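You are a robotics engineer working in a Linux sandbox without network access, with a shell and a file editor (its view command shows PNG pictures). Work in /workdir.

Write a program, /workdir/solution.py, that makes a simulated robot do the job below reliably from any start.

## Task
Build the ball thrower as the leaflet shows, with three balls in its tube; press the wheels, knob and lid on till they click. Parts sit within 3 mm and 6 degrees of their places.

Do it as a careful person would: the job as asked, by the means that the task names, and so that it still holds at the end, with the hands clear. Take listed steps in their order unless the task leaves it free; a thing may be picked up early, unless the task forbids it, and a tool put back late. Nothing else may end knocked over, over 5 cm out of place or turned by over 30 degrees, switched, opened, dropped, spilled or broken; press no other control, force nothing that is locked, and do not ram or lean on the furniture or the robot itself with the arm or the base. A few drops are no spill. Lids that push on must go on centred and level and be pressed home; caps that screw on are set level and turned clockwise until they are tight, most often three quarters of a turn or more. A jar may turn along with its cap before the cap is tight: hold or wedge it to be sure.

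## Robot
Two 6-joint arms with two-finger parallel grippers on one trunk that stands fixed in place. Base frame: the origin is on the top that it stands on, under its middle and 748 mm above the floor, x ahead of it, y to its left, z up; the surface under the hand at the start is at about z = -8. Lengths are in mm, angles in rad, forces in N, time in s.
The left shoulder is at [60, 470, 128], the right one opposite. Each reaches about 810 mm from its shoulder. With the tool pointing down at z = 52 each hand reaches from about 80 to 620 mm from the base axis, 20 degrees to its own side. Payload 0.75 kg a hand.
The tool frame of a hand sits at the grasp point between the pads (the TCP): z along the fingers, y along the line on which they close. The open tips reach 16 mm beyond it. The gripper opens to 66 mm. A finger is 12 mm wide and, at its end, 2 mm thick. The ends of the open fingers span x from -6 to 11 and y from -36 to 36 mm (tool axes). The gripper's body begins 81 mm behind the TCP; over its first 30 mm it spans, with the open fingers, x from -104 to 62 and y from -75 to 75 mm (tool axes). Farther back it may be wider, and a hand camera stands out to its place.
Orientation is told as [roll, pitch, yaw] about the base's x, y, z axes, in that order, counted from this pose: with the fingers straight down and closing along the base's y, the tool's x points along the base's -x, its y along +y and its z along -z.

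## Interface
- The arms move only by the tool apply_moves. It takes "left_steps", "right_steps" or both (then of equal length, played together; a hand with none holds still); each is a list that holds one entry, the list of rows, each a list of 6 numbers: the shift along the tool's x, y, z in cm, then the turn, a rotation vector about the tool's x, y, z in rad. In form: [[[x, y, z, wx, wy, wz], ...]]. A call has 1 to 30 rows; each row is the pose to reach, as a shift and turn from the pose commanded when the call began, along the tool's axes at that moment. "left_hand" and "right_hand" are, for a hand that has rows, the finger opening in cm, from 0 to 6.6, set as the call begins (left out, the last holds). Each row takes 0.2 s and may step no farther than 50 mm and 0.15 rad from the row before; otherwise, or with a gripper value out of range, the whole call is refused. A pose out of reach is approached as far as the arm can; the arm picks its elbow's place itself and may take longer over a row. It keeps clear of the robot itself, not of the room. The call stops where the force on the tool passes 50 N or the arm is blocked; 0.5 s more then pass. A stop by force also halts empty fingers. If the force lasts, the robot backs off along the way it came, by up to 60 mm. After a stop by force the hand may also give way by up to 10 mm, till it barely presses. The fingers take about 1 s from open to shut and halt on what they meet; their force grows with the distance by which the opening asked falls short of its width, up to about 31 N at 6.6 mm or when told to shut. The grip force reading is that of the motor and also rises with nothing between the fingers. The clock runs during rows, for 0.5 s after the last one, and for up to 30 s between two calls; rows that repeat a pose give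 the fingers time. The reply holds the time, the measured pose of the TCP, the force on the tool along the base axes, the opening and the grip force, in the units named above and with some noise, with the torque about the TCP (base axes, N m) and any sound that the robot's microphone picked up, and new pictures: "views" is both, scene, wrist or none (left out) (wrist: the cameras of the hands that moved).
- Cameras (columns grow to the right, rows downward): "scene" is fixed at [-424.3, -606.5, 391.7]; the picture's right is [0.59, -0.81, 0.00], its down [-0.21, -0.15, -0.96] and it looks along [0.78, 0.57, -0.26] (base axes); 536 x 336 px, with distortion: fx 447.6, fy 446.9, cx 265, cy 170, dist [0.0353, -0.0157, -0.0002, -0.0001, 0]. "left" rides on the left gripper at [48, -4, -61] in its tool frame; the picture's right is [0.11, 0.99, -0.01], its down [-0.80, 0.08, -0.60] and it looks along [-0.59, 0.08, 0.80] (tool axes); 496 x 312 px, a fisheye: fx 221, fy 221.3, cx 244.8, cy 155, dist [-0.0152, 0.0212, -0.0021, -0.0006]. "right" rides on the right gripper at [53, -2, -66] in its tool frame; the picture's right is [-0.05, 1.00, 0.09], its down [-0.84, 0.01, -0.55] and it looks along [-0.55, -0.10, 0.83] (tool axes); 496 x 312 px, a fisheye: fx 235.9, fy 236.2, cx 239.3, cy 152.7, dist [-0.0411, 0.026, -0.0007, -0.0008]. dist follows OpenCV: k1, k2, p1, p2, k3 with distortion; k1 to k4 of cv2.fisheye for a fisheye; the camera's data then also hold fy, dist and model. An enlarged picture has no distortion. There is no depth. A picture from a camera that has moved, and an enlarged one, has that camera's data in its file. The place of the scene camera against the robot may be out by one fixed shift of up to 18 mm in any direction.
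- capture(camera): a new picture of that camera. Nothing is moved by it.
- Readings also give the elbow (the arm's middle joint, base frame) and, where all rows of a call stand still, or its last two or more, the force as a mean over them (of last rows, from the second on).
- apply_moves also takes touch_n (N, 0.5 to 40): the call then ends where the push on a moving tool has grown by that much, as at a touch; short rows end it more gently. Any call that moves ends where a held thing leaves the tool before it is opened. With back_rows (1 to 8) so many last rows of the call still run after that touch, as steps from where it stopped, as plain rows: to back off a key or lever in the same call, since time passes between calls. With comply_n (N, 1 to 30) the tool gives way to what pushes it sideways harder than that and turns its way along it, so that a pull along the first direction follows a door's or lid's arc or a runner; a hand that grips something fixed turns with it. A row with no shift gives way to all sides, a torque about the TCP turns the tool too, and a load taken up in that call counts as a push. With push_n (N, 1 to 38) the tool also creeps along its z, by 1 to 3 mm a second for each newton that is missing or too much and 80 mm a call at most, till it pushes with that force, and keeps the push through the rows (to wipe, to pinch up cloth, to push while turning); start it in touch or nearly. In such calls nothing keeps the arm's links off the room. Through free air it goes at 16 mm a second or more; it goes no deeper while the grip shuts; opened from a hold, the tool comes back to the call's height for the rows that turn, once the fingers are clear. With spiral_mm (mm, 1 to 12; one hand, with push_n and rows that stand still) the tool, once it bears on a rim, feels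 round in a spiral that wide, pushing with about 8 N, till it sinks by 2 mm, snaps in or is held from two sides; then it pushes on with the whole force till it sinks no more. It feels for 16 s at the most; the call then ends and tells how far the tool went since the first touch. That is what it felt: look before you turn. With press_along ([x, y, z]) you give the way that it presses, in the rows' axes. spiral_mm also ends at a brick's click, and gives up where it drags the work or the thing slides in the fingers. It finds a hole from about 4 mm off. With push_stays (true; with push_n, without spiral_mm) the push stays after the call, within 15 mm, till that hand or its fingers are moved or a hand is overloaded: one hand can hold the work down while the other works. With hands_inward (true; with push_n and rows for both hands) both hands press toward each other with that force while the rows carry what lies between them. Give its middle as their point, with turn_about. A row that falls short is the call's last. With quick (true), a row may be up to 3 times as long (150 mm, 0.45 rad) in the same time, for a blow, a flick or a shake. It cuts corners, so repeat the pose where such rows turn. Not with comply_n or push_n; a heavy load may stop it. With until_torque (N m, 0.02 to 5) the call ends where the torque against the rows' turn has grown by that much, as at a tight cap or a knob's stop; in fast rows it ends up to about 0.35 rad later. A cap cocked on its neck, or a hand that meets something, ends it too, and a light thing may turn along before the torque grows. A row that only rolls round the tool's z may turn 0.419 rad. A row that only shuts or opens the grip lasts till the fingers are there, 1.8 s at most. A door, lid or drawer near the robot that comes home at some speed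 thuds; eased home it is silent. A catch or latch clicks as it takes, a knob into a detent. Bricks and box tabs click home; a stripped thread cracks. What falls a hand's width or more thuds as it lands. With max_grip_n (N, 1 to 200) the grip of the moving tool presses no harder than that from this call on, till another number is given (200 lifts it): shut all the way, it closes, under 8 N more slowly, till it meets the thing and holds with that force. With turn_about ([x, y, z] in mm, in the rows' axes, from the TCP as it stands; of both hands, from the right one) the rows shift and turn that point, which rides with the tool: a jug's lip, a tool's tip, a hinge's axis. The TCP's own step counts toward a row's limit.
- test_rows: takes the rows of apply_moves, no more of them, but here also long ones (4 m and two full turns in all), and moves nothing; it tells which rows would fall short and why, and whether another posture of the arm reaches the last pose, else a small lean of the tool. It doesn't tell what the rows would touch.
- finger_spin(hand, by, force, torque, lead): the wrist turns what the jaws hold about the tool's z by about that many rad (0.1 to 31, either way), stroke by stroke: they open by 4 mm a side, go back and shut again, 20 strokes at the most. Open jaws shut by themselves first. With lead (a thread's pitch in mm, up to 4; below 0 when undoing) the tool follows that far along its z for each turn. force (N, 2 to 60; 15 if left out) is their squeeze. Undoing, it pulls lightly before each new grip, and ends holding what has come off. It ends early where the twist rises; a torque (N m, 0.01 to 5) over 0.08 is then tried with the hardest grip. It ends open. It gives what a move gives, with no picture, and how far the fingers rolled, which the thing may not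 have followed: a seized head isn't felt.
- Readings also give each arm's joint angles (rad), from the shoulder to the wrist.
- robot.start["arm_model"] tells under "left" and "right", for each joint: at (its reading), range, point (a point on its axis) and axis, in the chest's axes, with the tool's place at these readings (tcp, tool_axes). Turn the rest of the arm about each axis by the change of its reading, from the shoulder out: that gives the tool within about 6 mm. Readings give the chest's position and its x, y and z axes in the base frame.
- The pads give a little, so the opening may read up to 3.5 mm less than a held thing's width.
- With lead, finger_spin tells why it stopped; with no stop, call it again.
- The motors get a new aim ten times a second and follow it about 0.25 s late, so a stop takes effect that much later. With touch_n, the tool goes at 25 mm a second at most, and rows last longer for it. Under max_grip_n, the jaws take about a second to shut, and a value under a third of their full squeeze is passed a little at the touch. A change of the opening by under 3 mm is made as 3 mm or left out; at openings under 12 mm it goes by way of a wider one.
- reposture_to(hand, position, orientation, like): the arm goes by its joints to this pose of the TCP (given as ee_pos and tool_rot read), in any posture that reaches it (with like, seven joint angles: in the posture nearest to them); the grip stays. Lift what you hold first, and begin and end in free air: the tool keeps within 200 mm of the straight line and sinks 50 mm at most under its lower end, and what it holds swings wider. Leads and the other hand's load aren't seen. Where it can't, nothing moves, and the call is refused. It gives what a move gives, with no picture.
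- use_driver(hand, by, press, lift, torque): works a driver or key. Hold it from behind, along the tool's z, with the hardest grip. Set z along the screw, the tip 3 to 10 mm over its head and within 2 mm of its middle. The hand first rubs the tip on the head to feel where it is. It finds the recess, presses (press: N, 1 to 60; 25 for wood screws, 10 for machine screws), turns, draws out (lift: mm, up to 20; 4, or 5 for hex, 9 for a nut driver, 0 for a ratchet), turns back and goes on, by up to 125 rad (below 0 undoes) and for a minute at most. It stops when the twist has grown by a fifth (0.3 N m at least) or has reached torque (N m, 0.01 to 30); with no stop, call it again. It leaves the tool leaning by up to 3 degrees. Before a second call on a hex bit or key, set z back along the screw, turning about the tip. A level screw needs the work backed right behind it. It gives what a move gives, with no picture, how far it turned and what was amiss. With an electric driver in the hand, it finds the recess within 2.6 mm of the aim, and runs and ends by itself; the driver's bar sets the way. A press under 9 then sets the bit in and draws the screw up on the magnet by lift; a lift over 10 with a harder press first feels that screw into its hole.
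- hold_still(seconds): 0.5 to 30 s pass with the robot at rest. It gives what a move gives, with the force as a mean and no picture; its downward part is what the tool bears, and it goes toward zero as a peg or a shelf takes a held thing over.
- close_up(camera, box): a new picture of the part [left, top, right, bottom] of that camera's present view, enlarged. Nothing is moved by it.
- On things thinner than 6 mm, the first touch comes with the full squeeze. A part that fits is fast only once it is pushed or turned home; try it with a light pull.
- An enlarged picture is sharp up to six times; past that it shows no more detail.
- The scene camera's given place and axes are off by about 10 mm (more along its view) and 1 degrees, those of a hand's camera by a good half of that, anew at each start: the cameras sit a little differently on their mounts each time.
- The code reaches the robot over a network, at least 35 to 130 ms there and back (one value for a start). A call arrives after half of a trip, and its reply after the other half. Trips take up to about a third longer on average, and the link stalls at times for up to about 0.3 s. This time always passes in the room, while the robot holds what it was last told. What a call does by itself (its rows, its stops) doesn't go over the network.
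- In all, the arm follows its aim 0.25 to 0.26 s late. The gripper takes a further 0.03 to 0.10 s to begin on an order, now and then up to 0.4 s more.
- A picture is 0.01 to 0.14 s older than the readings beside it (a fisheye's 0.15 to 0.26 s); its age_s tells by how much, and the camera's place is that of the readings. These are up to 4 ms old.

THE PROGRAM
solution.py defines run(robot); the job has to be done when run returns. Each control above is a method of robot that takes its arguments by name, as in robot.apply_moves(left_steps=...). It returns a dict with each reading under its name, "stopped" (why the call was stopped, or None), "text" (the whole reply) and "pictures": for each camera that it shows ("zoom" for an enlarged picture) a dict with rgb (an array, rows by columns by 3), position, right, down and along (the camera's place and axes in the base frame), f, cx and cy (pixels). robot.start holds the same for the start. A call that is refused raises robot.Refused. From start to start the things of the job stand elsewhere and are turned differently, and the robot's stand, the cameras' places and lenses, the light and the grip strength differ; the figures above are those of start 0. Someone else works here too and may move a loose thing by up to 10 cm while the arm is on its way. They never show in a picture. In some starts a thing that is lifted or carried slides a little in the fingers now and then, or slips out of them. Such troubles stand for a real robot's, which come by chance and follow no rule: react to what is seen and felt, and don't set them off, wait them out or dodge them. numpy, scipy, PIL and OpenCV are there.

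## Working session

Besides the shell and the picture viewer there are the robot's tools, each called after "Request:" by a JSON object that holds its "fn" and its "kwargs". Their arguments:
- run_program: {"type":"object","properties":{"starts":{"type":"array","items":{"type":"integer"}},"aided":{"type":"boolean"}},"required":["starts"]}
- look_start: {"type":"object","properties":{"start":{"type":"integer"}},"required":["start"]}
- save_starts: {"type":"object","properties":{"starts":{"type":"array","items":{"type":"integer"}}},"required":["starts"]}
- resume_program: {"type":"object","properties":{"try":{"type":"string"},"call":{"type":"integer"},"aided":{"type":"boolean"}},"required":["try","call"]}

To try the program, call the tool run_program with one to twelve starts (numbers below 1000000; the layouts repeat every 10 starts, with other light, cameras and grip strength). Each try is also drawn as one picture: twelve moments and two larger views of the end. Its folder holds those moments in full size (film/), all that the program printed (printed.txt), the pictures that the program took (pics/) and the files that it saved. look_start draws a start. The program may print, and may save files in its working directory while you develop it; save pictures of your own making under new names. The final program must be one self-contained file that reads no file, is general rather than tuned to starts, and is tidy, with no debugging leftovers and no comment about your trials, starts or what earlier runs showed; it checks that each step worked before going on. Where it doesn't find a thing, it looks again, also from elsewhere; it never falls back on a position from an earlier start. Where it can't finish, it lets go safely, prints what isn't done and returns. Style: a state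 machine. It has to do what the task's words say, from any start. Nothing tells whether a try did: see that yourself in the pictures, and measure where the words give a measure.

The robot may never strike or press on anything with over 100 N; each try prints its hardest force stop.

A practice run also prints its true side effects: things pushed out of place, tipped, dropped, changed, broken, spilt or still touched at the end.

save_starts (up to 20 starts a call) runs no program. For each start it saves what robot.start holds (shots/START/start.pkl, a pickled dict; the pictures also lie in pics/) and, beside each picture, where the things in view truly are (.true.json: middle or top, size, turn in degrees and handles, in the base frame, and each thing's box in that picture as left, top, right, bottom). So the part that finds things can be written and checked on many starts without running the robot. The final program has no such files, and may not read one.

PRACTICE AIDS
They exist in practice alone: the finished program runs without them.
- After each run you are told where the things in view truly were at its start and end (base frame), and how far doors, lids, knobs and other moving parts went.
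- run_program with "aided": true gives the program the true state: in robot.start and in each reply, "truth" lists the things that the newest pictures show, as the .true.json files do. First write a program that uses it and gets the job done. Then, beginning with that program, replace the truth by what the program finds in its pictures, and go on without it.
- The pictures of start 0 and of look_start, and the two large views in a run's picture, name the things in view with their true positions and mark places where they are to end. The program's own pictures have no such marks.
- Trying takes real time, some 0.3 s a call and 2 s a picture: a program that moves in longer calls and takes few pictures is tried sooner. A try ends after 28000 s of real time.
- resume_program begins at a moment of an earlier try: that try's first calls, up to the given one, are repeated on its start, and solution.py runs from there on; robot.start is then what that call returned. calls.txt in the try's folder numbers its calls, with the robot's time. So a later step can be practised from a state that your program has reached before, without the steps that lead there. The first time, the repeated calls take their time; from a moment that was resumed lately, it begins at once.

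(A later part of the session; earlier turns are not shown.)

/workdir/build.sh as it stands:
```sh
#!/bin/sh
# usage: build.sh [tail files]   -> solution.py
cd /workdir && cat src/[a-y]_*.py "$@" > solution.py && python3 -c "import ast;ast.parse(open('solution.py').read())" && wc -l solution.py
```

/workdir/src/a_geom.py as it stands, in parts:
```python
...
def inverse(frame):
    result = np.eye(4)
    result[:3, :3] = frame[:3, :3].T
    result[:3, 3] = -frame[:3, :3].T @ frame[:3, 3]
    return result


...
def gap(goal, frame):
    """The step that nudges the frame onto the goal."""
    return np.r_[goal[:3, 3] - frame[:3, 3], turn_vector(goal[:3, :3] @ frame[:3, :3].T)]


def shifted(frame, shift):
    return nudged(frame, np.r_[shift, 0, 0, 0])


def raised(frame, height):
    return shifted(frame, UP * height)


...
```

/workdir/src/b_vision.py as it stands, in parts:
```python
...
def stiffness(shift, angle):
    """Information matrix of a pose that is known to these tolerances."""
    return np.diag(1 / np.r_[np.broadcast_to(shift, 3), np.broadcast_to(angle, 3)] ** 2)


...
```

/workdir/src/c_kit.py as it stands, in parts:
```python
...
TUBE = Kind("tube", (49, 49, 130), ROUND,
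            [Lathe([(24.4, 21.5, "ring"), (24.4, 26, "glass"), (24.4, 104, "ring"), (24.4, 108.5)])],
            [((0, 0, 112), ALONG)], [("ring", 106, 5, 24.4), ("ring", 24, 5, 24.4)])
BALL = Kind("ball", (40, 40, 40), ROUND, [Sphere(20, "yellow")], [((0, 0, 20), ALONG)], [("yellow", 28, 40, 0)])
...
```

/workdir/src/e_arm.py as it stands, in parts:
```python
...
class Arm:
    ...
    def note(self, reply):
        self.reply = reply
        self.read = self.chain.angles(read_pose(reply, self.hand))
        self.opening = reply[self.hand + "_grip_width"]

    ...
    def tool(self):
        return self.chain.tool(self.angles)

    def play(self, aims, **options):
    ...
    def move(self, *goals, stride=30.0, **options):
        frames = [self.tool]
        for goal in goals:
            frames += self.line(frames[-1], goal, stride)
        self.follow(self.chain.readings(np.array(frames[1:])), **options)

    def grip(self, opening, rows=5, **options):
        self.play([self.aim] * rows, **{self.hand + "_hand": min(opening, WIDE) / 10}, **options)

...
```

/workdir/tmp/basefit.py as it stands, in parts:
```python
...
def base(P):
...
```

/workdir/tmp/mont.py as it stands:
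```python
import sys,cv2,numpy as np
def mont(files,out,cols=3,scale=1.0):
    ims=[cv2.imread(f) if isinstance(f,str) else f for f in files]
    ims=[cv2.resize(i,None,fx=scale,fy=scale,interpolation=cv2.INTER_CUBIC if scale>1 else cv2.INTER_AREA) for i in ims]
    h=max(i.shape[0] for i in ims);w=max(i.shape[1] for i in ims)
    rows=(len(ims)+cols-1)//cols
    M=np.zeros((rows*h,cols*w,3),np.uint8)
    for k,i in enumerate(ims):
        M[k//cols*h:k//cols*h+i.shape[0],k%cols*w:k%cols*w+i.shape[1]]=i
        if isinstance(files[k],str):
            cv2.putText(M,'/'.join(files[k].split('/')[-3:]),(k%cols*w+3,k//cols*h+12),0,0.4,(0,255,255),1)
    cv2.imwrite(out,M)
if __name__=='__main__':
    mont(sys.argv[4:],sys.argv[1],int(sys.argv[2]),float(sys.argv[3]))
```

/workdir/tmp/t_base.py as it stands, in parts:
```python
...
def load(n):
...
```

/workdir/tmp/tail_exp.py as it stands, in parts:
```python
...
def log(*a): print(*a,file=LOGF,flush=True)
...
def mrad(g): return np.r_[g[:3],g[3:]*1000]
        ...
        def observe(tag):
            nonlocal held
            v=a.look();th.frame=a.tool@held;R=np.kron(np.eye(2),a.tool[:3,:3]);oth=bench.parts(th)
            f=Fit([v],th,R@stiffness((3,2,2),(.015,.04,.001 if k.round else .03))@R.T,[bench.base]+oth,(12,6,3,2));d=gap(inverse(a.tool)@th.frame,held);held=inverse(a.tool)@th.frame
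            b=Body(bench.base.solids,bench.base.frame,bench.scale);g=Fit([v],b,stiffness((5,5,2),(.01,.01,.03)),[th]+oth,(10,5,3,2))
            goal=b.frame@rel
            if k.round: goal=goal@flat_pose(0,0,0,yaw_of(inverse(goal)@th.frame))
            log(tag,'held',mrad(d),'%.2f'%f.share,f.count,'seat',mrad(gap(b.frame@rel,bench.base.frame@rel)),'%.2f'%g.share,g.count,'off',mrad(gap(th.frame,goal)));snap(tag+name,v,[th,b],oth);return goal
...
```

```bash
cd /workdir && cat src/g_plan.py src/h_bench.py tmp/tail_exp.py; cat tmp/dev.py; ls runs
```

```text
# ---------------------------------------------------------------- choosing grips and routes

PINCH = np.array([1.0, 0.0, 9.0])
LEANS = np.array([0, 0.12, 0.24, 0.36, 0.48, 0.62, -0.12, -0.24, -0.36, -0.48, -0.62])
HOVER = 60.0
HOPELESS = 50.0


def carried(tools, points):
    return points @ np.swapaxes(tools[..., :3, :3], -1, -2) + tools[..., None, :3, 3]


def clearance(points, obstacles):
    return np.min([obstacle.distance(points).min(-1) for obstacle in obstacles], axis=0)


def skin(thing):
    """Points over a thing's bulk, in the room."""
    length, width, height = thing.kind.size
    if thing.kind.round:
        rim = [apply(frame, (length / 2, 0, 0))[:2] for frame in thing.kind.turns[::3]]
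    else:
        rim = list(itertools.product(*(np.linspace(-side / 2, side / 2, int(side / 25) + 2) for side in (length, width))))
    return thing.world([(x, y, z) for x, y in rim for z in (0, height)])


class Hold:
    """A way to hold a kind of part: the tool's pose in the part's frame."""

    def __init__(self, kind, scale, point, yaw, lean):
        self.frame = tool_pose(np.multiply(point, scale), yaw, lean) @ pose(-PINCH)
        self.width = np.abs(self.frame[:3, 1]) @ kind.size * scale
        self.opening = min(self.width + 16, WIDE)
        self.cost = norm(np.array(point[:2])) / 25 + self.width / 100


def holds(kind, scale):
    return [Hold(kind, scale, point, yaw, lean) for point, yaws in kind.grips for yaw in yaws for lean in LEANS]


def best_turn(arm, kind, hold, frame, obstacles):
    """Of the poses that look alike for this kind of part, the one best reached with this hold, and its cost."""
    frames = frame @ kind.turns
    tools = frames @ hold.frame
    leeway = np.minimum(arm.chain.leeway(tools), arm.chain.leeway(pose(UP * HOVER) @ tools))
    costs = np.where(leeway > 0.1, 5 * np.maximum(0.4 - leeway, 0) + 6 * (1 + tools[:, 2, 2]), np.inf)
    fit = np.isfinite(costs)
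    if fit.any():
        room = clearance(carried(tools[fit], hand_points(hold.opening)), obstacles)
        costs[fit] += np.interp(room, (-30, -2, 1, 4, 10, 25), (500, HOPELESS, 8, 2, 0.4, 0))
        costs[fit] += 0.05 * np.abs(arm.chain.angles(tools[fit])[:, 5])
    return costs.min(), frames[costs.argmin()]


class Transfer:
    """One arm takes a thing where it lies and brings it to a goal pose."""

    def __init__(self, arm, thing, hold, goal, obstacles):
        self.arm, self.thing, self.hold = arm, thing, hold
        taking, self.start = best_turn(arm, thing.kind, hold, thing.frame, obstacles)
        leaving, self.goal = best_turn(arm, thing.kind, hold, goal, obstacles) if np.isfinite(taking) else (0, goal)
        self.cost = taking + leaving + hold.cost


def within_reach(arm, tool):
    """The pose, drawn toward the shoulder as far as the arm's length demands."""
    wrist = tool[:3, 3] - tool[:3, 2] * arm.chain.wrist - arm.chain.shoulder
    spare = np.sqrt(max((0.98 * (arm.chain.upper + arm.chain.fore)) ** 2 - wrist[2] ** 2, 0)) - norm(wrist[:2])
    return shifted(tool, unit(wrist * (1, 1, 0)) * min(spare, 0))


def route(arm, goal, points, obstacles):
    """Up, across and down, no higher than the things in the way demand."""
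    start, routes = arm.tool, []
    for height in max(start[2, 3], goal[2, 3]) + np.arange(0, 260, 20):
        corners = [within_reach(arm, raised(end, height - end[2, 3])) for end in (start, goal)]
        room = clearance(carried(np.array(corners[:1] + arm.line(*corners, 15)), points), obstacles).min()
        routes.append((room, corners))
        if room > 22:
            break
    return max(routes, key=lambda pair: pair[0])[1] + [goal]


# ---------------------------------------------------------------- what is known of the bench

SURE = {WHEEL: 0.5, BALL: 0.45, GUARD: 0.55, RAMP: 0.55, LID: 0.55, BATTERY: 0.42, CHUTE: 0.55, MOTOR: 0.45, TUBE: 0.22, KNOB: 0.58}


class Bench:
    """The base, the loose parts, the fitted parts and what else must not be hit."""

    def __init__(self, chains):
        self.chains, self.base = chains, Body(base_solids(), np.eye(4))
        self.loose, self.fitted, self.fixtures = [], [], [STAND]

    @property
    def table(self):
        return self.base.frame[2, 3]

    @property
    def scale(self):
        return self.base.scale

    @property
    def block(self):
        return Body(BASE_BULK, self.base.frame, self.scale)

    def seat(self, step):
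        return self.base.frame @ pose(step.seat * self.scale)

    def parts(self, but=None):
        return ([Thing(step.kind, self.seat(step), self.scale) for step in self.fitted]
                + [thing for thing in self.loose if thing is not but])

    def obstacles(self, but=None):
        return [self.block, *self.fixtures] + [thing.bulk for thing in self.parts(but)]

    def calibrate(self, shots):
        """Finds the base, and by it the scale of the kit, the table's height and the errors of both arms."""
        chart = hints(shots, [("blue", DECK, 220, 0)], 0, 1) * (np.abs(GRID[..., 1]) < 320)
        self.base.frame = pose(next(peaks(chart, 100, 1)))
        deck, mounts, sightings = self.base.world(around(120, 20, (DECK,))), [chain.mount for chain in self.chains], []
        for shot in sorted(shots, key=lambda shot: -worth(shot, deck, ())):
            known = min(sum(sighting.chain is shot.chain for sighting in sightings), 3)
            turns = np.arange(48) * np.pi / 24 if not sightings else (0,) if known == 3 else (-0.1, 0, 0.1)
            seen, fit = sight_base(shot, self.base, (80, 40, 40, 12)[known], turns)
            if fit.share < 0.55 or fit.count < 60:
                continue
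            if not sightings:
                self.base.frame = flat_pose(*seen.frame[:3, 3], yaw_of(seen.frame))
            sightings.append(Sighting(shot, seen, fit))
            for chain, mount in zip(self.chains, mounts):
                chain.offsets, chain.mount = np.zeros(6), mount
            calibrate(self.chains, sightings, self.base)
            for other in shots:
                other.place()
        return all(sum(sighting.chain is chain for sighting in sightings) >= 5 for chain in self.chains)

    def find_parts(self, shots, kinds):
        self.loose, self.fixtures = [], [STAND]
        for kind, sure in SURE.items():
            if kind is BATTERY:
                self.fixtures.append(find_leaflet(shots, self.block, self.parts()))
            others = [self.block, *self.fixtures, *self.parts()]
            wanted = kinds.count(kind)
            found = list(candidates(shots, kind, self.table, self.scale, others, wanted + 3)) if wanted else []
            for score, thing in sorted(found, key=lambda pair: -pair[0]):
                if wanted and score > sure and all(other.bulk.distance(thing.middle) > 8 for other in self.loose):
                    self.loose.append(thing)
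                    wanted -= 1


import pickle,time
np.set_printoptions(precision=1,suppress=True,linewidth=200)
LOGF=open('log.txt','w')
def log(*a): print(*a,file=LOGF,flush=True)
NPIC=[0]
def snap(name,view,bodies,others=()):
    z=2;im=cv2.resize(np.clip(view.rgb,0,255).astype(np.uint8)[:,:,::-1],None,fx=z,fy=z,interpolation=cv2.INTER_CUBIC)
    for b in bodies:
        o=Outline(view,b,[x for x in list(bodies)+list(others) if x is not b],4)
        for p,e in zip((view.project(b.world(o.local))+.5)*z-.5,o.either): cv2.circle(im,(int(p[0]*16),int(p[1]*16)),12,(255,0,255) if e else (0,255,255),-1,cv2.LINE_AA,4)
    NPIC[0]+=1;cv2.imwrite(f'd{NPIC[0]:03d}_{name}.jpg',im)
SURVEY=[(300,470,-1.57),(170,370,-.8),(420,370,-1.9),(290,300,-1.3),(130,230,-.35),(380,210,-2.1),(170,90,-.5),(300,130,-1.4),(250,60,0.1)]
def park(a): return tool_pose((300,a.side*470,250),-a.side*1.57)
def mrad(g): return np.r_[g[:3],g[3:]*1000]
def run(robot):
    arms=[Arm(robot,h) for h in('left','right')];shots=[];bench=Bench([a.chain for a in arms]);steps=leaflet_steps()
    for a in arms: a.move(park(a),**{a.hand+'_hand':6.6})
    for a in arms:
        a.chain.find_camera(robot.capture(camera=a.hand)['pictures'][a.hand],a.opening)
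        for x,y,yaw in SURVEY:
            a.move(within_reach(a,tool_pose((x,a.side*y,250 if y>150 else 215),a.side*yaw)));a.play([a.aim]);shots.append(a.look())
        a.move(park(a))
    log(bench.calibrate(shots),bench.scale,bench.table);bench.find_parts(shots,[s.kind for s in steps]);log([(t.kind.name,t.middle) for t in bench.loose])
    def travel(a,goal,thing=None):
        P=hand_points(a.opening)
        if thing: P=np.r_[P,apply(inverse(a.tool),skin(thing))]
        a.move(*route(a,goal,P,bench.obstacles(thing)));a.move(goal)
    last=None
    for step in steps:
      try:
        k=step.kind;seat=bench.seat(step);name=k.name
        if k is BALL: seat=raised(seat,step.entry*bench.scale)
        obst=lambda t:[o for o in bench.obstacles(t) if not(k in(BALL,LID) and o.solids is TUBE.bulk and False)]
        T=min((Transfer(a,t,h,raised(seat,5) if k is BALL else seat,obst(t)) for a in arms for t in bench.loose if t.kind is k for h in holds(k,bench.scale)),key=lambda T:T.cost)
        log('==',name,T.arm.hand,'cost %.1f'%T.cost,'lean %.2f'%np.arccos(-T.hold.frame[2,2]))
        if T.cost>HOPELESS: continue
        a,th,hold=T.arm,T.thing,T.hold;th.frame=T.start;rel=inverse(bench.base.frame)@(raised(T.goal,-5) if k is BALL else T.goal)
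        if last and last is not a: travel(last,park(last))
        last=a
        travel(a,raised(th.frame@hold.frame,HOVER));a.grip(hold.opening,2)
        for h in(HOVER,(k.size[2]*th.scale-hold.frame[2,3]+16+8 if k is not MOTOR else 28)):
            if h<HOVER: a.move(raised(th.frame@hold.frame,h));a.play([a.aim])
            v=a.look();f0=th.frame;oth=[bench.block]+bench.parts(th)
            f=Fit([v],th,stiffness((8,8,2),(.01,.01,.001 if k.round else .1)),oth,(14,8,4,2));log('look',mrad(gap(th.frame,f0)),'%.2f'%f.share,f.count,'agree %.2f'%agreement([v],th,oth))
        snap('pick'+name,v,[th],oth)
        G=th.frame@hold.frame;a.settle(raised(G,h-3),PINCH,1.0);a.move(G,stride=8);a.settle(G,PINCH,1.5,3);log('at',mrad(gap(G,a.tool)))
        a.grip(0,6);log('grip',a.opening,'%.1f'%hold.width,a.reply[a.hand+'_grasp_force'],mrad(gap(G,a.tool)));held=inverse(a.tool)@th.frame
        a.move(raised(a.tool,HOVER),stride=15);th.frame=a.tool@held
        entry=(step.entry if k is not BALL else 14)*bench.scale
        travel(a,raised(bench.base.frame@rel,entry+15)@inverse(held),th)
        def observe(tag):
            nonlocal held
            v=a.look();th.frame=a.tool@held;R=np.kron(np.eye(2),a.tool[:3,:3]);oth=bench.parts(th)
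            f=Fit([v],th,R@stiffness((3,2,2),(.015,.04,.001 if k.round else .03))@R.T,[bench.base]+oth,(12,6,3,2));d=gap(inverse(a.tool)@th.frame,held);held=inverse(a.tool)@th.frame
            b=Body(bench.base.solids,bench.base.frame,bench.scale);g=Fit([v],b,stiffness((5,5,2),(.01,.01,.03)),[th]+oth,(10,5,3,2))
            goal=b.frame@rel
            if k.round: goal=goal@flat_pose(0,0,0,yaw_of(inverse(goal)@th.frame))
            log(tag,'held',mrad(d),'%.2f'%f.share,f.count,'seat',mrad(gap(b.frame@rel,bench.base.frame@rel)),'%.2f'%g.share,g.count,'off',mrad(gap(th.frame,goal)));snap(tag+name,v,[th,b],oth);return goal
        goal=observe('hov');a.move(raised(goal,entry+5)@inverse(held));a.play([a.aim]);goal=observe('low')
        for off in([3,2,1,0,0,0] if k is not BALL else [0]):
            ang=np.random.uniform(0,6.28);G=shifted(goal,(off*np.cos(ang),off*np.sin(ang),0))@inverse(held);pt=held[:3,3]
            a.move(raised(G,entry+2.5));ok=a.settle(raised(G,entry+2.5),pt,.4);e=gap(a.tool@held,goal);top=a.tool
            s=a.push(raised(top,-e[2]+entry-5),pt,0,5);e2=gap(a.tool@held,goal)
            log('try',off,ok,mrad(e),'short %.1f'%s,e2[:3],a.reply[a.hand+'_force'])
            if s<2.2: break
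            a.move(raised(top,2))
        G=goal@inverse(held)
        for F in([0,3,8,14,20,26,32] if step.clicks else [0,3] if k is not BALL else [0]):
            s=a.push(G,pt,F);txt=[l for l in a.reply['text'].split('\n') if not l.startswith(('left','right','t:','chest'))]
            log('push',F,mrad(gap(a.tool@held,goal)),a.reply[a.hand+'_force'],txt,[kk for kk in a.reply if 'sound' in kk])
            if txt: break
        a.push(a.tool,pt,0);observe('in')
        a.grip(hold.opening,4);a.move(raised(a.tool,25),stride=10);a.move(raised(a.tool,35));a.play([a.aim]);held=inverse(a.tool)@(th.frame if k is not BALL else bench.seat(step));observe('done')
        bench.loose.remove(th);bench.fitted.append(step)
      except Trouble as e:
        log('TROUBLE',e,a.reply['text'][-300:]);a.grip(66);a.move(raised(a.tool,60))
import os
os.environ['OMP_NUM_THREADS']='1';os.environ['OPENBLAS_NUM_THREADS']='1'
import glob,sys,pickle,time,json,os
sys.path.insert(0,'/workdir/tmp')
from mont import mont
for _f in sorted(glob.glob('/workdir/src/[a-y]_*.py')): exec(compile(open(_f).read(),_f,'exec'))
np.set_printoptions(precision=2,suppress=True,linewidth=200)
def draw(view,bodies,others=(),z=2,density=3,crop=None):
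    im=cv2.resize(np.clip(view.rgb,0,255).astype(np.uint8)[:,:,::-1],None,fx=z,fy=z,interpolation=cv2.INTER_CUBIC)
    allp=[]
    for b in bodies:
        o=Outline(view,b,[x for x in list(bodies)+list(others) if x is not b],density)
        P=(view.project(b.world(o.local))+.5)*z-.5;allp.append(P)
        for p,e in zip(P,o.either):
            cv2.circle(im,(int(p[0]*16),int(p[1]*16)),12,(255,0,255) if e else (0,255,255),-1,cv2.LINE_AA,4)
    if crop and len(allp[0]):
        P=allp[0];c=(P.min(0)+P.max(0))/2;h=max((P.max(0)-P.min(0)).max()/2+10*z,40)
        im=cv2.resize(cv2.getRectSubPix(im,(int(2*h),int(2*h)),tuple(map(float,c))),(crop,crop),interpolation=cv2.INTER_AREA)
    return im
def tframe(t): return flat_pose(t['centre'][0],t['centre'][1],t['foot_top_z'][0],np.radians(t['yaw']))
from scipy.spatial.transform import Rotation as Ro
def toolpose(r,h):
    T=np.eye(4);T[:3,:3]=Ro.from_euler('xyz',r[h+'_tool_rot']).as_matrix()@np.diag([-1,1,-1.]);T[:3,3]=r[h+'_ee_pos'];return T
def paramfit(build,P,items,free,spans,sig=3.,verbose=True,density=5):
    """items: dicts with views, body, prior, anchor, others, arg"""
    P=dict(P);P0=dict(P)
    for span in spans:
        n=len(free);H=np.eye(n)/sig**2;g=np.array([(P0[k]-P[k])/sig**2 for k in free]);back=[];cache={};allr=[]
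        for it in items:
            arg=it.get('arg',())
            if arg not in cache: cache[arg]=(build(P,*arg),[build({**P,k:P[k]+1e-6} ,*arg) for k in free])
            S,SP=cache[arg];b=it['body'];b.solids=S;A=[];B=[];sh=[];st=[]
            for vi,v in enumerate(it['views']):
                o=Outline(v,b,it['others'][vi] if 'others' in it else (),density)
                if len(o.local)<5: continue
                sp=density*max(norm(v.eye-b.frame[:3,3]),60)/v.focal[0]/b.scale;le=b.local(v.eye)
                pts=b.world(o.local);px=v.project(pts)
                slope=np.einsum('nkc,nc->nk',v.project(pts[:,None]+.01*np.eye(3))-px[:,None],o.across)/.01
                E0=[s.edges(le,sp)[0] for s in S];cols=[]
                for Sp in SP:
                    E=[]
                    for s0,s,e0 in zip(S,Sp,E0):
                        same=all(np.array_equal(getattr(s,a,0),getattr(s0,a,0)) for a in('corners','rings','origin','radius'))
                        e=e0 if same else s.edges(le,sp)[0]
                        E.append(e if e.shape==e0.shape else e0)
                    d=(np.vstack(E)[o.index]-o.local)/1e-6;d[norm(d)>50]=0
                    cols.append(((d*b.scale@b.frame[:3,:3].T)*slope).sum(1))
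                A.append(np.c_[slope,np.cross(pts-b.frame[:3,3],slope)]);B.append(np.array(cols).T);s_,t_=o.search(px,span);sh.append(s_);st.append(t_)
            if not A: continue
            A=np.vstack(A);B=np.vstack(B);sh=np.concatenate(sh);st=np.concatenate(st)
            w=np.clip((st-1)/6,0,1)/(1+(sh/max(.8,.5*span))**2)**2/max(1,.3*span)**2;allr.append(sh[st>3])
            Haa=A.T@(A*w[:,None])+it['prior'];Hab=A.T@(B*w[:,None]);ga=A.T@(w*sh)+it['prior']@gap(it['anchor'],b.frame)
            Hi=np.linalg.inv(Haa);H+=B.T@(B*w[:,None])-Hab.T@Hi@Hab;g+=B.T@(w*sh)-Hab.T@Hi@ga;back.append((b,Hi,Hab,ga))
        d=np.linalg.solve(H,g)
        for k,x in zip(free,d): P[k]+=x
        for b,Hi,Hab,ga in back: b.frame=nudged(b.frame,Hi@(ga-Hab@d))
        allr=np.concatenate(allr)
        if verbose: print(span,'med',np.median(np.abs(allr)).round(3),'in1',(np.abs(allr)<1).mean().round(3),flush=True)
    sd=np.sqrt(np.diag(np.linalg.inv(H)))
    print(', '.join(f'{k}={P[k]:.2f}'+(f'(±{s:.1f})' if s>.15 else '') for k,s in zip(free,sd)))
    for it in items: it['body'].solids=build(P,*it.get('arg',()))
    return P
002_start0
003_start0
004_start0
005_start0
006_start1
006_start4
006_start7
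007_start10
007_start13
007_start20
007_start21
007_start22
007_start23
007_start25
007_start26
007_start27
007_start28
007_start29
007_start4
008_start21
009_start23
009_start28
```

```bash
cd /workdir && cat tmp/sq.sh; tmp/sq.sh runs/009_start28/log.txt | cut -c1-170 | head -150; ls runs/009_start28 | head -30
```

```text
#!/bin/sh
sed -E 's/ +/ /g; s/\[ /[/g; s/ \]/]/g; s/\. / /g; s/\.\]/]/g; s/-0 /0 /g; s/, /,/g; s/ 0\./ ./g; s/-0\./-./g'
calls.txt
d001_pickchute.jpg
d002_hovchute.jpg
d003_lowchute.jpg
d004_inchute.jpg
d005_donechute.jpg
d006_pickmotor.jpg
d007_hovmotor.jpg
d008_lowmotor.jpg
d009_inmotor.jpg
d010_donemotor.jpg
d011_pickmotor.jpg
d012_hovmotor.jpg
d013_lowmotor.jpg
d014_inmotor.jpg
d015_donemotor.jpg
d016_pickwheel.jpg
d017_hovwheel.jpg
d018_lowwheel.jpg
d019_inwheel.jpg
d020_donewheel.jpg
d021_pickwheel.jpg
d022_hovwheel.jpg
d023_lowwheel.jpg
d024_inwheel.jpg
d025_donewheel.jpg
d026_pickramp.jpg
d027_hovramp.jpg
d028_lowramp.jpg
d029_inramp.jpg
```

```bash
cd /workdir && tmp/sq.sh runs/009_start23/log.txt | cut -c1-170 | head -50; cat runs/009_start28/calls.txt | head -5; ls start0 start0/pics pics
```

```text
1 4.4 s apply_moves
2 8.8 s apply_moves
3 9.0 s capture
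4 10.2 s apply_moves
5 11.1 s apply_moves
pics:

start0:
pics

start0/pics:
000_left.json
000_left.png
000_right.json
000_right.png
000_scene.json
000_scene.png
```

```bash
cd /workdir && tmp/sq.sh < runs/009_start28/log.txt | cut -c1-150 | head -150
```

```text
True 1.0348849390123647 -2.8841215981936634
[('wheel',array([380.7,-174.9,6.6])),('wheel',array([248.8,-143.8,6])),('ball',array([457.6,184.7,26.2])),('ball',array([462.8,258.1,26.4])),('ball',a
== chute left cost 1.1 lean .00
look [-.6 .1 -.2 -3.6 4.7 -.2] .99 150 agree .87
look [-.1 -.3 -.3 -.5 6.5 .5] 1.00 167 agree .86
at [0.7 -.9 .9 2.3 2.1 -3.7]
grip 34.6 35.2 32.2 [1.6 -.6 1.8 1.5 -1 -4.8]
hov held [-.6 -1.1 .1 -5.2 -2.8 -2.9] .96 204 seat [-.1 -.9 0 3.4 6.7 3.4] .85 218 off [2.7 4.1 18.2 9 1.9 -.4]
low held [-.1 .1 0 -3.1 -.3 -.2] .93 198 seat [-.3 -1.1 -.2 1.6 5.1 2] .91 205 off [-1.1 -.6 16.1 -3.1 2.5 -.4]
try 3 False [5.7 .8 10.9 -6.8 -2.3 1.9] short 6.7 [5 .1 10] [-.3,-.5,11.1]
try 2 False [-2.2 -2.2 9.9 -5.9 2.8 2] short 6.6 [-2.2 -2.2 9.9] [-1.4,2.4,7.2]
try 1 False [-.3 1.5 10 5.2 3.4 2.8] short 6.3 [-.2 -.5 9.6] [-1.0,2.4,5.2]
try 0 True [-.2 -.3 10.6 -.8 -10.1 -12.2] short 6.5 [1.2 -2.8 9.8] [-1.1,1.6,6.1]
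try 0 False [1.5 -.1 10.1 -9.9 12.3 14.1] short -.4 [-.5 1.7 2.9] [0.7,1.1,1.1]
push 0 [-.3 1.8 1.8 3.6 7.3 -3.7] [2.3,-.9,0.9] [] []
push 3 [-.4 1.5 1.1 3.3 4.4 -3.6] [2.3,-2.0,3.2] [] []
in held [0 0 -.1 2 3.7 -1.6] .94 200 seat [-.2 -1.2 -.1 3.8 6.6 1.4] .90 234 off [-.5 1.6 1 -2.8 1.2 -1.5]
done held [0.6 .4 -.3 -5.5 -5.8 -2.5] .97 149 seat [-.3 -.7 -.2 4 6 3.1] .83 348 off [-.8 .6 1.4 3.4 6.5 -.8]
== motor right cost .6 lean .00
look [1.4 -.1 -1.8 2.8 -2.8 -0] .71 111 agree .67
look [0.4 .1 .2 1.2 -3.7 -0] .68 129 agree .70
at [0 .1 0 -.4 -.1 4.6]
grip 34.0 36.2 33.0 [-.3 .2 1.2 -1.7 -.6 3.9]
hov held [-.5 -.8 -.4 1.5 -8.3 -0] .76 172 seat [1.3 .5 0 1.8 4.6 -3] .95 212 off [-1.2 -1.5 32.4 -8.7 -6.7 0]
low held [0 .1 .1 -1 .4 -0] .74 167 seat [1.4 .2 -.1 .3 -4.6 -.2] .73 162 off [-.8 -.3 23 1.5 -.5 0]
try 3 False [0.9 2.3 20.7 -.4 -7.3 2] short 5.9 [2.3 4.2 18.5] [-1.2,-.2,8.3]
try 2 True [-2 -.3 21.4 6.8 8.8 .8] short 1.9 [0.8 .3 14.5] [0.9,-.9,-1.5]
push 0 [0.8 .3 3.4 2 -8 -7.4] [-1.8,-4.5,1.0] [] []
push 3 [0.5 .3 .3 -.5 -6.9 1.2] [-1.5,-2.5,-.7] [] []
in held [0.1 -.1 -.1 1.6 .8 -0] .66 137 seat [1.5 .2 0 1.7 -4.4 -1] .72 156 off [0.3 .3 .3 -3.3 -6.1 -0]
done held [1.7 0 .5 5.5 39.2 0] .60 90 seat [1.2 .6 .1 .4 -5 -.7] .80 214 off [-1.2 .1 -.3 -3.2 34 -0]
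== motor right cost .6 lean .00
look [1.1 -.8 -.6 -1 -9.9 0] .78 123 agree .62
look [0.6 0 -.4 1.6 1.3 -0] .66 123 agree .63
at [0 -.2 -.6 -4.2 .1 4.1]
grip 34.0 36.2 33.5 [0.4 0 -.3 -2.8 -1.3 4.1]
hov held [0.1 -.1 -1.1 1 -9.5 0] .71 162 seat [0.8 .9 -.7 -10 -4.2 -.4] .81 159 off [2.9 -1.7 31.8 10 11.9 -.1]
low held [0 0 0 .5 -.3 -0] .72 163 seat [0.6 .7 -.8 -10.2 -4.7 -.9] .64 159 off [-3 1.2 25.3 5.1 .3 0]
try 3 False [-.3 -1.9 21.2 -.4 -.3 4.1] short 3.8 [-.9 -1.2 16.4] [0.1,1.8,0.9]
try 2 True [-1.6 1.4 19.9 -1.5 1.9 2.4] short -.2 [-.9 .6 12.4] [-.1,-.1,0.2]
push 0 [-.6 .6 0 3.4 .4 1.9] [0.8,-.5,5.5] [] []
push 3 [-.5 .6 0 3.4 .4 2] [0.6,-2.8,3.5] [] []
in held [0.2 .1 -.2 -1.7 2.5 0] .64 131 seat [0.9 .9 -.9 -8.9 -3 -1] .81 133 off [-.4 .6 .3 -1.7 -2.3 0]
done held [-1.3 .5 .9 5.1 -28.5 0] .76 111 seat [0.5 .6 -.7 -10.8 -10.4 1.1] .81 259 off [-1.4 .6 -.7 8.6 32.8 -.3]
== wheel right cost 1.1 lean .00
look [0.2 -.9 -.5 -1.1 -1.7 0] 1.00 121 agree .85
look [-.2 -.4 .1 -4 -2.8 -0] 1.00 160 agree .85
at [-.2 1.2 -1.3 4.3 3.4 -.9]
grip 56.6 58.0 32.7 [-.6 .4 -1.3 -.8 3.5 -1.7]
hov held [0.3 .4 .2 -1.4 2 0] .96 179 seat [1.2 1.2 .4 -4.4 -11.2 -2.1] .97 140 off [-1.1 -.7 27.6 .6 14.6 -.1]
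low held [0 0 0 -.3 .5 0] .96 178 seat [1.5 1.5 .4 -5.4 -11.4 -5.2] .94 120 off [-.6 -.3 20.5 -.2 7 -0]
try 3 False [0.4 3.5 22.6 5.9 -3.9 -4.7] short 4.3 [1.1 3.3 16.4] [0.6,1.1,10.4]
try 2 True [2 -.6 18.1 2.4 -2 4.1] short 1.3 [0.6 -.9 13.3] [2.8,4.4,-.9]
push 0 [0.5 .1 4.9 3 -3.7 -3.5] [0.4,0.6,1.2] [] []
push 3 [0.3 -.5 1.2 -3.5 -.6 -3.9] [-.6,-2.5,-.3] [] []
push 8 [0.1 -.6 .7 -3.5 -.6 -4.1] [2.4,3.0,10.6] [] []
push 14 [0.3 -.7 .6 -1.8 1.6 -4] [1.3,2.0,15.6] [] []
push 20 [0.2 -.8 .5 -1.8 2.5 -2] [0.6,-.1,17.6] [] []
push 26 [-.2 -1.1 -.4 -1.9 2.6 -4.2] [2.3,0.9,20.6] ['heard: snap'] []
in held [0 0 0 -.6 .6 0] .97 180 seat [1.3 .8 .2 -2.8 -2.7 -.9] .63 87 off [-.2 -.3 -.2 -4.2 -5.3 0]
done held [0 .2 .2 -.9 5.7 -0] .97 114 seat [1.2 1.1 .4 -3.1 -4.7 -.8] .89 133 off [-.1 -.5 -.5 -3.7 2.4 -0]
== wheel right cost 1.2 lean .00
look [0.9 -.7 .1 .1 -2.6 0] 1.00 123 agree .86
look [0.1 -.3 .1 -.7 .4 -0] 1.00 157 agree .87
at [-.4 .7 0 .6 1.2 1.3]
grip 57.2 58.0 33.4 [-.3 .9 .1 -.4 .3 1.3]
hov held [-.2 -1.2 -.2 -1.8 .1 0] .94 167 seat [0.9 .7 -.6 .8 -1.9 1.5] .83 201 off [3.2 -3.3 30.4 -3.7 -3.1 -0]
low held [0 0 0 .2 -.8 -0] .95 172 seat [0.6 .8 -.6 .4 -1.8 1.2] .85 208 off [-2.1 .9 25.1 10.2 -2.2 0]
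try 3 False [-.5 2.6 18.3 -3.6 19.9 -1.5] short 4.5 [-.3 3.5 16.6] [-.4,-.8,11.8]
try 2 True [1.8 .1 19.5 3.4 -.5 1.4] short 2.3 [0.9 1.3 14.4] [0.3,1.6,1.9]
try 1 False [1.6 -.5 18.8 -2.3 8.1 -9.3] short .7 [0.4 .9 12.8] [0.0,0.1,1.1]
push 0 [0.1 .5 1.2 4.4 -4.7 -1] [0.4,0.5,1.4] [] []
push 3 [0.1 .5 1 4.6 -5.8 .9] [-.2,0.1,6.1] [] []
push 8 [0.2 .6 1 4.7 -5.8 .9] [0.5,-.5,7.7] [] []
push 14 [0.2 .7 1 5.6 -3.7 5] [-.1,-1.8,13.4] [] []
push 20 [0.3 .7 .9 5.5 -3.7 3] [0.5,1.0,20.0] [] []
push 26 [0.3 .6 .8 4.4 -3.8 1] [0.6,-.2,23.1] [] []
push 32 [0.6 .1 -.2 3.2 -2 .8] [0.0,-.9,26.6] ['heard: snap'] []
in held [0 0 -.1 2.4 2.1 -0] .97 189 seat [1 .6 -.8 0 -1.5 -.2] .84 222 off [0.1 .4 .1 .4 -2.7 0]
done held [0.3 .2 .1 .3 -2.6 -0] .95 116 seat [0.5 .6 -.5 .7 -3.7 1.6] .86 254 off [0.3 .7 -.3 -.2 -3.1 -0]
== ramp right cost 1.3 lean .12
look [-.1 -1.3 .1 -4.9 -4.4 -11.1] .97 86 agree .78
look [-.2 -.1 -.2 .9 .9 -1.5] .98 96 agree .77
at [-1.4 0 -.7 -4.1 3.1 3.1]
grip 40.5 40.9 33.2 [-.5 .9 .2 -1 2.7 3.2]
hov held [0 .3 -.6 .9 .5 -4.7] .84 137 seat [0.8 -.1 0 -6.1 1 -1.6] .98 129 off [-1.2 -1.1 20.1 -2.4 2.1 8.2]
low held [0 0 0 -.3 -.2 -0] .84 137 seat [0.8 .2 0 -9 1.1 -.7] .97 128 off [0 .7 16.8 11.3 -.2 2.5]
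try 3 False [2.9 -3 11.6 -10.8 7.7 -5.5] short 4.6 [2.6 -3.2 8.4] [-1.2,-.5,12.6]
try 2 False [1 -2.4 12.1 9.3 1.8 -6.6] short 4.0 [0.9 .1 7.8] [-.2,-1.1,7.0]
try 1 False [-.9 -1.5 9.4 -6.7 -1.9 -2.2] short 3.4 [-.5 -.5 7.2] [0.8,-.9,5.1]
try 0 True [0.3 0 11.7 7 6.2 -3.7] short 4.3 [0.3 1.1 8.1] [0.6,-.8,2.7]
try 0 True [-.2 -.1 11.2 -2.6 3.6 -2.6] short 4.4 [-.2 1.5 8.2] [-1.1,-.5,7.6]
try 0 False [-.5 -.5 10.6 -3.4 -2.4 1.9] short 1.3 [-.1 -1 5.1] [0.2,0.7,0.7]
push 0 [-.1 -.8 2 3.1 -4.8 -.9] [-.5,-.3,0.2] [] []
push 3 [-.2 -1.3 -.1 -1.7 -3.3 1] [-.3,-3.0,1.5] [] []
in held [-.2 0 -.1 -.5 -5.4 3.7] .86 119 seat [1 -.1 .1 -7.6 5 -.8] .92 120 off [-.3 -.8 -.2 2.3 -7.9 -2.8]
done held [-.3 .8 .4 1.5 -11.9 4.5] 1.00 70 seat [0.4 .4 0 -3.9 -.5 -3.7] .72 185 off [-.4 -1 -.5 10.1 -6 -4]
== guard right cost .6 lean .00
look [0.4 -.4 .4 -2.9 -.1 -.7] 1.00 68 agree .89
look [0.2 .8 .1 -3.3 -.3 -.3] 1.00 85 agree .88
at [0 -.3 -.2 3.2 2.8 .8]
grip 30.2 31.0 32.5 [0 .1 .6 5.3 .9 .9]
hov held [0 -.2 -.3 -1.6 -1.8 .9] .92 85 seat [1.4 1 -.1 -9.2 -4.8 -1] .87 111 off [-.5 .2 30.1 13.9 -5.9 2.5]
low held [0.1 -.1 0 1.5 .6 .4] .96 89 seat [1 1 0 -6.6 -4.6 -3.1] .88 115 off [-.6 .4 16.9 .4 .9 3.3]
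try 3 False [-2.2 .7 12.4 -12.6 11.6 -.5] short 4.2 [-1.5 1.6 10] [-.7,-2.0,4.3]
try 2 True [1.5 -1 14.5 7 -3.1 -.7] short 4.4 [2 -.3 10.3] [-.1,1.1,-.2]
try 1 False [-1.7 -3.6 11.2 -9.5 4.2 -2.9] short 4.5 [-1.6 -3.1 10.3] [1.3,3.6,2.7]
try 0 True [0.3 0 13.7 -1 -1 -.3] short 4.3 [1.3 1.8 10.1] [0.9,1.2,10.3]
try 0 True [-.1 .3 12.8 2.8 .4 8.4] short 4.0 [0.7 3.1 9.8] [1.8,3.9,2.0]
try 0 False [0.9 .7 14.4 3.9 -3.6 1.6] short .1 [1.6 -.4 6] [-.2,-.8,-.1]
push 0 [1.7 -.3 .8 -.8 -2.3 3.2] [0.6,-.9,0.6] [] []
push 3 [1.1 -1.2 -1.2 -4.4 1.2 2] [1.9,0.2,2.1] [] []
in held [-.2 -.1 -.1 1 1.4 1.2] .85 78 seat [1.5 .9 0 -4.6 -5.7 -.5] .95 99 off [0.6 -1.4 -1.1 -6.8 5.7 .1]
done held [1.7 -.1 -.1 -1.6 -2.8 .9] .99 69 seat [1.5 1.2 0 -3.3 -5.4 -.9] .89 152 off [-1.1 -1.6 -1.1 -6.8 2.4 -.3]
== knob left cost 1.4 lean .00
look [-1.1 .6 -1.7 2.8 1.1 0] .96 24 agree .89
look [0.5 -.5 1.5 -1.1 2.6 0] .91 30 agree .84
at [0.8 .2 .8 -1.4 -1.9 -1]
grip 27.7 29.0 32.8 [1 .2 1 -1.4 -1.8 .9]
hov held [0.2 1.5 0 -.9 -11.3 0] .92 44 seat [-.1 -1 -.3 -2.7 -1.3 1.5] .85 132 off [3.9 .2 25.7 -5.7 -1.5 -0]
low held [0.1 0 -.1 -.7 -1.8 -0] .89 42 seat [0 -1 -.3 -2.7 -.4 -.1] .85 135 off [-.6 -.3 17 -1.5 2.3 -0]
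try 3 True [-.8 3.2 13.7 3 5.7 2.2] short 5.7 [0.3 .9 12.1] [0.8,-1.0,9.6]
try 2 True [2 -.4 12.9 4.2 .4 -5] short 1.5 [0.6 .3 7.9] [0.0,-2.3,0.6]
push 0 [0.3 .5 1.2 4.8 -4.9 -4.4] [-.1,-.9,6.4] [] []
push 3 [0.4 .5 1.1 1.6 -6.5 -2.3] [0.3,-3.0,11.9] [] []
push 8 [0.3 .5 1 .8 -4.4 -4.2] [-.3,-2.3,13.5] [] []
push 14 [0.3 .6 1 -.5 -6.3 -6.2] [0.1,-4.0,17.5] [] []
push 20 [0.3 .6 1 -.5 -6.3 -6.2] [0.3,-1.9,18.2] [] []
push 26 [0.2 .6 .9 -.1 -4.3 -2.2] [-1.2,-.3,22.2] [] []
push 32 [-.1 .1 .1 -3.1 -4 -4.1] [1.3,-6.0,26.3] ['heard: snap'] []
in held [-.2 0 -.2 -1.8 -9.9 -0] .91 43 seat [-.3 -.9 -.5 -1.9 -1.5 2.3] .81 118 off [0.2 -.2 .3 -14 -3.5 -0]
done held [0 .3 -.3 2.1 -22.1 -0] 1.00 26 seat [0 -.9 .3 -1.9 .3 -.1] .83 181 off [0.3 -.3 -.1 -35.6 -.3 0]
== battery left cost .9 lean .12
look [-.5 0 -.5 .8 -.1 -12.9] .95 70 agree .80
look [-.2 .1 -.1 1.2 .1 -3] .98 85 agree .83
at [-.2 .6 .8 .1 -3.3 .5]
grip 49.4 49.7 32.8 [-.5 .5 1.2 -3.7 -1 5]
hov held [-.5 -.1 -.2 4.4 -13.6 4.5] .57 51 seat [-.7 .1 -.2 1.9 3.6 .3] .80 180 off [1.1 -2.5 27 -8.6 -17.8 -6.9]
low held [0 0 0 -.3 .5 -.7] .53 45 seat [-.7 0 -.2 1.1 9.5 1.8] .84 172 off [0.2 -.9 16.8 -2.3 -8.1 0]
try 3 False [-2.3 2.4 14.3 -.7 4.7 3.1] short 1.2 [-2.3 2.2 6.5] [4.5,-5.8,2.8]
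push 0 [-2.4 2.3 -.2 11.9 6.8 4] [1.1,0.6,1.4] [] []
push 3 [-2.4 2.3 -.2 11.9 6.8 4] [1.8,0.1,2.8] [] []
in held [-.2 -.4 -.2 3.5 -7.9 1.5] .60 32 seat [-3.1 1.9 -.4 1.1 7.9 6.7] .84 148 off [0.1 0 .3 9.9 2.7 -2.6]
done held [1 .1 .4 1.9 7.6 -8.4] .68 34 seat [-2.6 1.8 0 4.3 2.8 8.9] .76 194 off [-1.3 .3 -.6 4.8 15.4 3.7]
== tube left cost .6 lean .12
look [-2.6 .9 .8 1.8 6.7 0] .58 62 agree .35
look [0.3 -.6 -.8 -.8 0 -0] .60 69 agree .44
at [-.7 -1.1 -.9 5.3 4.1 -4.7]
grip 49.8 50.7 32.9 [-1.1 -1 -.6 4.9 6.3 -1.9]
hov held [2.8 .7 -.6 9.1 26.5 0] .58 55 seat [-1.8 2.5 1.2 .8 .1 9.2] .74 147 off [1.6 1.8 27.6 16.8 23.4 0]
```

```bash
cd /workdir && tmp/sq.sh < runs/009_start23/log.txt | cut -c1-400 | head -45
```

```text
True .9226377684505597 -4.948736554613693
[('wheel',array([288.9,-225.6,3.3])),('wheel',array([206.7,-187 ,3.2])),('ball',array([343.7,236.2,23.3])),('ball',array([362.2,303.5,23.5])),('ball',array([380.6,370.4,23.9])),('guard',array([438.1,-291.6,34.6])),('ramp',array([373.9,-262.5,19.6])),('lid',array([244.1,304.1,2.6])),('chute',array([88.4,236.1,12.8])),('motor',array([112.2,-219.6,23.2])),('motor',array([91.3,-47.4,23.9])),('tube',ar
== chute left cost .8 lean .00
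look [-1 1.6 1.2 1.7 -4.2 1.7] .78 113 agree .91
look [0 .4 -.1 1.2 -4.2 .8] .98 166 agree .88
at [-.2 -.2 .8 -3.8 -2 4.8]
grip 30.4 31.4 33.0 [-.2 -.5 1.1 -5.2 -3.5 4.8]
hov held [0 .3 .7 4.3 1.1 4.5] .92 192 seat [-.1 1.5 .7 -2.7 4.6 -4.5] .82 227 off [-.3 1 14.9 17.5 -4.5 -3.2]
low held [0 0 0 -1.2 .1 -.4] .94 196 seat [-.1 1.1 0 -3.6 3.9 2.2] .84 239 off [-.4 .2 13.9 -5.9 3.4 -3.5]
try 3 False [0.2 2.5 9.4 -6.3 13.4 18.7] short 1.6 [-.2 -.3 4] [-.7,0.1,0.7]
push 0 [0.2 -1 2 -3.6 8 -.4] [-1.3,7.8,-.5] [] []
push 3 [0.2 -1 2.1 -3.6 8 -.4] [0.6,1.0,3.0] [] []
in held [-.6 0 -.2 2 -28 0] .91 189 seat [-.1 1.4 .4 -2.7 2 2.9] .85 246 off [0.5 -.7 1.7 15.9 1.2 -1.6]
done held [0.8 1.2 -.2 2.9 21.6 1.5] .77 114 seat [-.2 1.1 .3 -3.5 1.3 2.2] .78 348 off [-.8 -.7 2.1 -4.7 6.2 -2]
== motor right cost .6 lean .00
look [-.1 .2 .5 2.9 -5.2 -0] .75 97 agree .52
look [-.3 .2 -.8 10.2 -.1 0] .66 97 agree .54
at [0.3 .7 1.1 1.6 -.2 1.2]
grip 30.2 32.3 33.0 [-.4 1 1.6 -.8 -1.6 1.2]
hov held [0.1 -.1 -.4 -4 -2.7 0] .70 123 seat [1.2 -.9 .1 .9 -1.5 3.1] .90 188 off [-1.5 1.2 28.6 -1.7 -1.2 -0]
low held [-.1 0 .1 -.4 -1.4 0] .72 127 seat [1.1 -.9 .2 0 -.5 1.3] .91 192 off [1.1 -.8 21.1 .4 -3.2 0]
try 3 True [0.8 -3 18.9 4.8 4.8 -2.2] short 3.7 [0.5 -1.1 14.4] [-.4,0.6,2.1]
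try 2 False [-1.4 -2.1 16.5 2.4 7.6 1.8] short 3.1 [-.1 -.4 13.8] [2.0,1.5,0.7]
try 1 False [0.1 .8 20.9 7.8 8.3 -5] short 1.3 [0 .1 12] [-.3,0.3,1.1]
push 0 [-.1 -.6 .4 -1.8 .3 1.2] [0.4,0.7,0.2] [] []
push 3 [0 -.6 -.1 -2.3 -1.6 2.2] [-.7,-.1,5.4] [] []
in held [-3.1 -.2 2 3.3 -39.3 0] .56 84 seat [0.8 -.8 -.1 -.4 -.7 2.3] .88 196 off [3.1 -1.8 -1.8 -17.7 -39.8 0]
done held [-.4 .1 2 1.9 -8.9 0] .75 91 seat [0.9 -.3 .4 -2.3 1.9 .4] .82 215 off [3.4 -2.3 -4.3 -20.3 -50.2 .2]
== motor left cost .8 lean .12
look [0.6 -.1 -2 -.3 -2.3 -0] .72 96 agree .54
look [0.5 -.3 -.1 -5.1 -8.2 -0] .86 128 agree .52
at [0.1 1 .9 1.6 2 1.9]
grip 30.2 32.3 32.8 [-.3 1.7 .4 4.5 6.3 3.1]
TROUBLE the left arm was stopped: stopped in row 6 (left hand): the held thing left the tool; the commanded pose is now the measured one 
right_elbow: [2.1,-469.9,428.2]
left joints allow a turn about the tool's z of: [3.665,-2.269]
chest position: [-.1,0.0,128.0]
chest axes: [[1.0,0.0,0.0],[0.0,1.0,0.0],[0.0,0.0,1.0]]
stopped in row 6 (left hand): the held thing left the tool; the commanded pose is now the measured one
== wheel right cost .8 lean .00
look [0.5 -.4 .3 -.8 -.1 -0] 1.00 91 agree .83
look [0.3 .1 -.5 .1 -2.4 -0] 1.00 116 agree .84
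at [0.5 -.2 .8 -7.6 -2.4 9.9]
grip 50.2 51.7 32.6 [0.7 .1 1 -5.7 -1.8 9.9]
hov held [0 .5 -.3 -3.5 -1.4 -0] .86 114 seat [1.1 -.2 .5 -4.2 2.2 1.6] .77 164 off [0.8 -.1 27.4 3.4 -5.8 0]
```

View /workdir/start0/pics/000_scene.png

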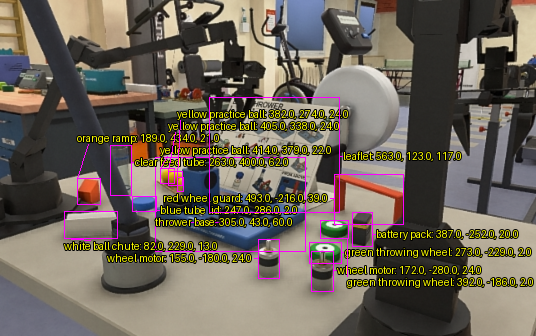

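```bash
cd /workdir && python3 - <<'E'
s=open('tmp/tail_exp.py').read()
a=s.index("        for off in([3,2,1");b=s.index("        a.grip(hold.opening,4)")
new='''        G=goal@inverse(held);pt=held[:3,3]
        if k is BALL:
            a.move(raised(G,-8),stride=5);log('ball',mrad(gap(a.tool@held,goal)))
        else:
          for attempt in range(3):
            a.move(raised(G,entry+3));a.play([a.aim]);e=gap(a.tool@held,goal);t0=a.reply['t']
            r=robot.apply_moves(**{a.hand+'_steps':[[[0]*6]*3]},push_n=34 if step.clicks else 8,spiral_mm=4,press_along=(-a.tool[2,:3]).tolist());a.note(r)
            txt=[l for l in a.reply['text'].split('\\n') if not l.startswith(('left_','right_','t:','chest','left j','right j'))]
            e2=gap(a.tool@held,goal);log('spiral',mrad(e),mrad(e2),a.reply[a.hand+'_force'],'%.1fs'%(r['t']-t0),r['stopped'],txt)
            a.aim,a.way=a.read+a.bias,np.zeros(6)
            a.play([a.aim]*3);log(' after',mrad(gap(a.tool@held,goal)),a.reply[a.hand+'_force'])
            if e2[2]<entry-4: break
            a.move(raised(G,entry+8));a.play([a.aim]);goal=observe('again');G=goal@inverse(held)
          else: log('FAILED');return
        observe('in')
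'''
s=s[:a]+new+s[b:]
s=s.replace("a.grip(0,6);","a.grip(0,7,max_grip_n=12 if k is BALL else 200);")
s=s.replace("R@stiffness((3,2,2),(.015,.04,","R@stiffness((3,2,2),(.004 if k is TUBE else .015,.004 if k is TUBE else .04,")
s=s.replace("observe('done')\n","observe('done');r=robot.capture(camera=a.hand);log('truth',[(t['name'][-8:],t['centre'],t.get('yaw'),t['foot_top_z']) for t in r['truth'] if name in t['name'] or 'base' in t['name']])\n")
s=s.replace("log(tag,'held'","bench.base.frame=bench.base.frame if tag!='done' else shifted(bench.base.frame,gap(b.frame@rel,bench.base.frame@rel)[:3]*(1,1,0));log(tag,'held'")
open('tmp/tail_exp2.py','w').write(s)
E
python3 -c "
import json;print(json.load(open('/workdir/shots/1/pics/000_left.true.json')))" | cut -c1-700; ./build.sh tmp/tail_exp2.py
```

```text
{'time_s': 0.0, 'things': [{'name': 'thrower base', 'centre': [342.0, 44.0, 62.0], 'size': [283.0, 210.0, 132.0], 'yaw': -88.0, 'tilt': 0, 'foot_top_z': [-4.0, 128.0], 'box': [-11, -37, 188, 152]}, {'name': 'white ball chute', 'centre': [174.0, 281.0, 16.0], 'size': [126.0, 36.0, 41.0], 'yaw': -94.0, 'tilt': 0, 'foot_top_z': [-4.0, 37.0], 'box': [164, -97, 302, -43]}, {'name': 'wheel motor', 'centre': [184.0, -56.0, 27.0], 'size': [36.0, 36.0, 63.0], 'yaw': -82.0, 'tilt': 0, 'foot_top_z': [-4.0, 59.0]}, {'name': 'wheel motor', 'centre': [199.0, -125.0, 27.0], 'size': [36.0, 36.0, 63.0], 'yaw': -107.0, 'tilt': 0, 'foot_top_z': [-4.0, 59.0]}, {'name': 'orange ramp', 'centre': [458.0, -252.0, 2
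1222 solution.py
```

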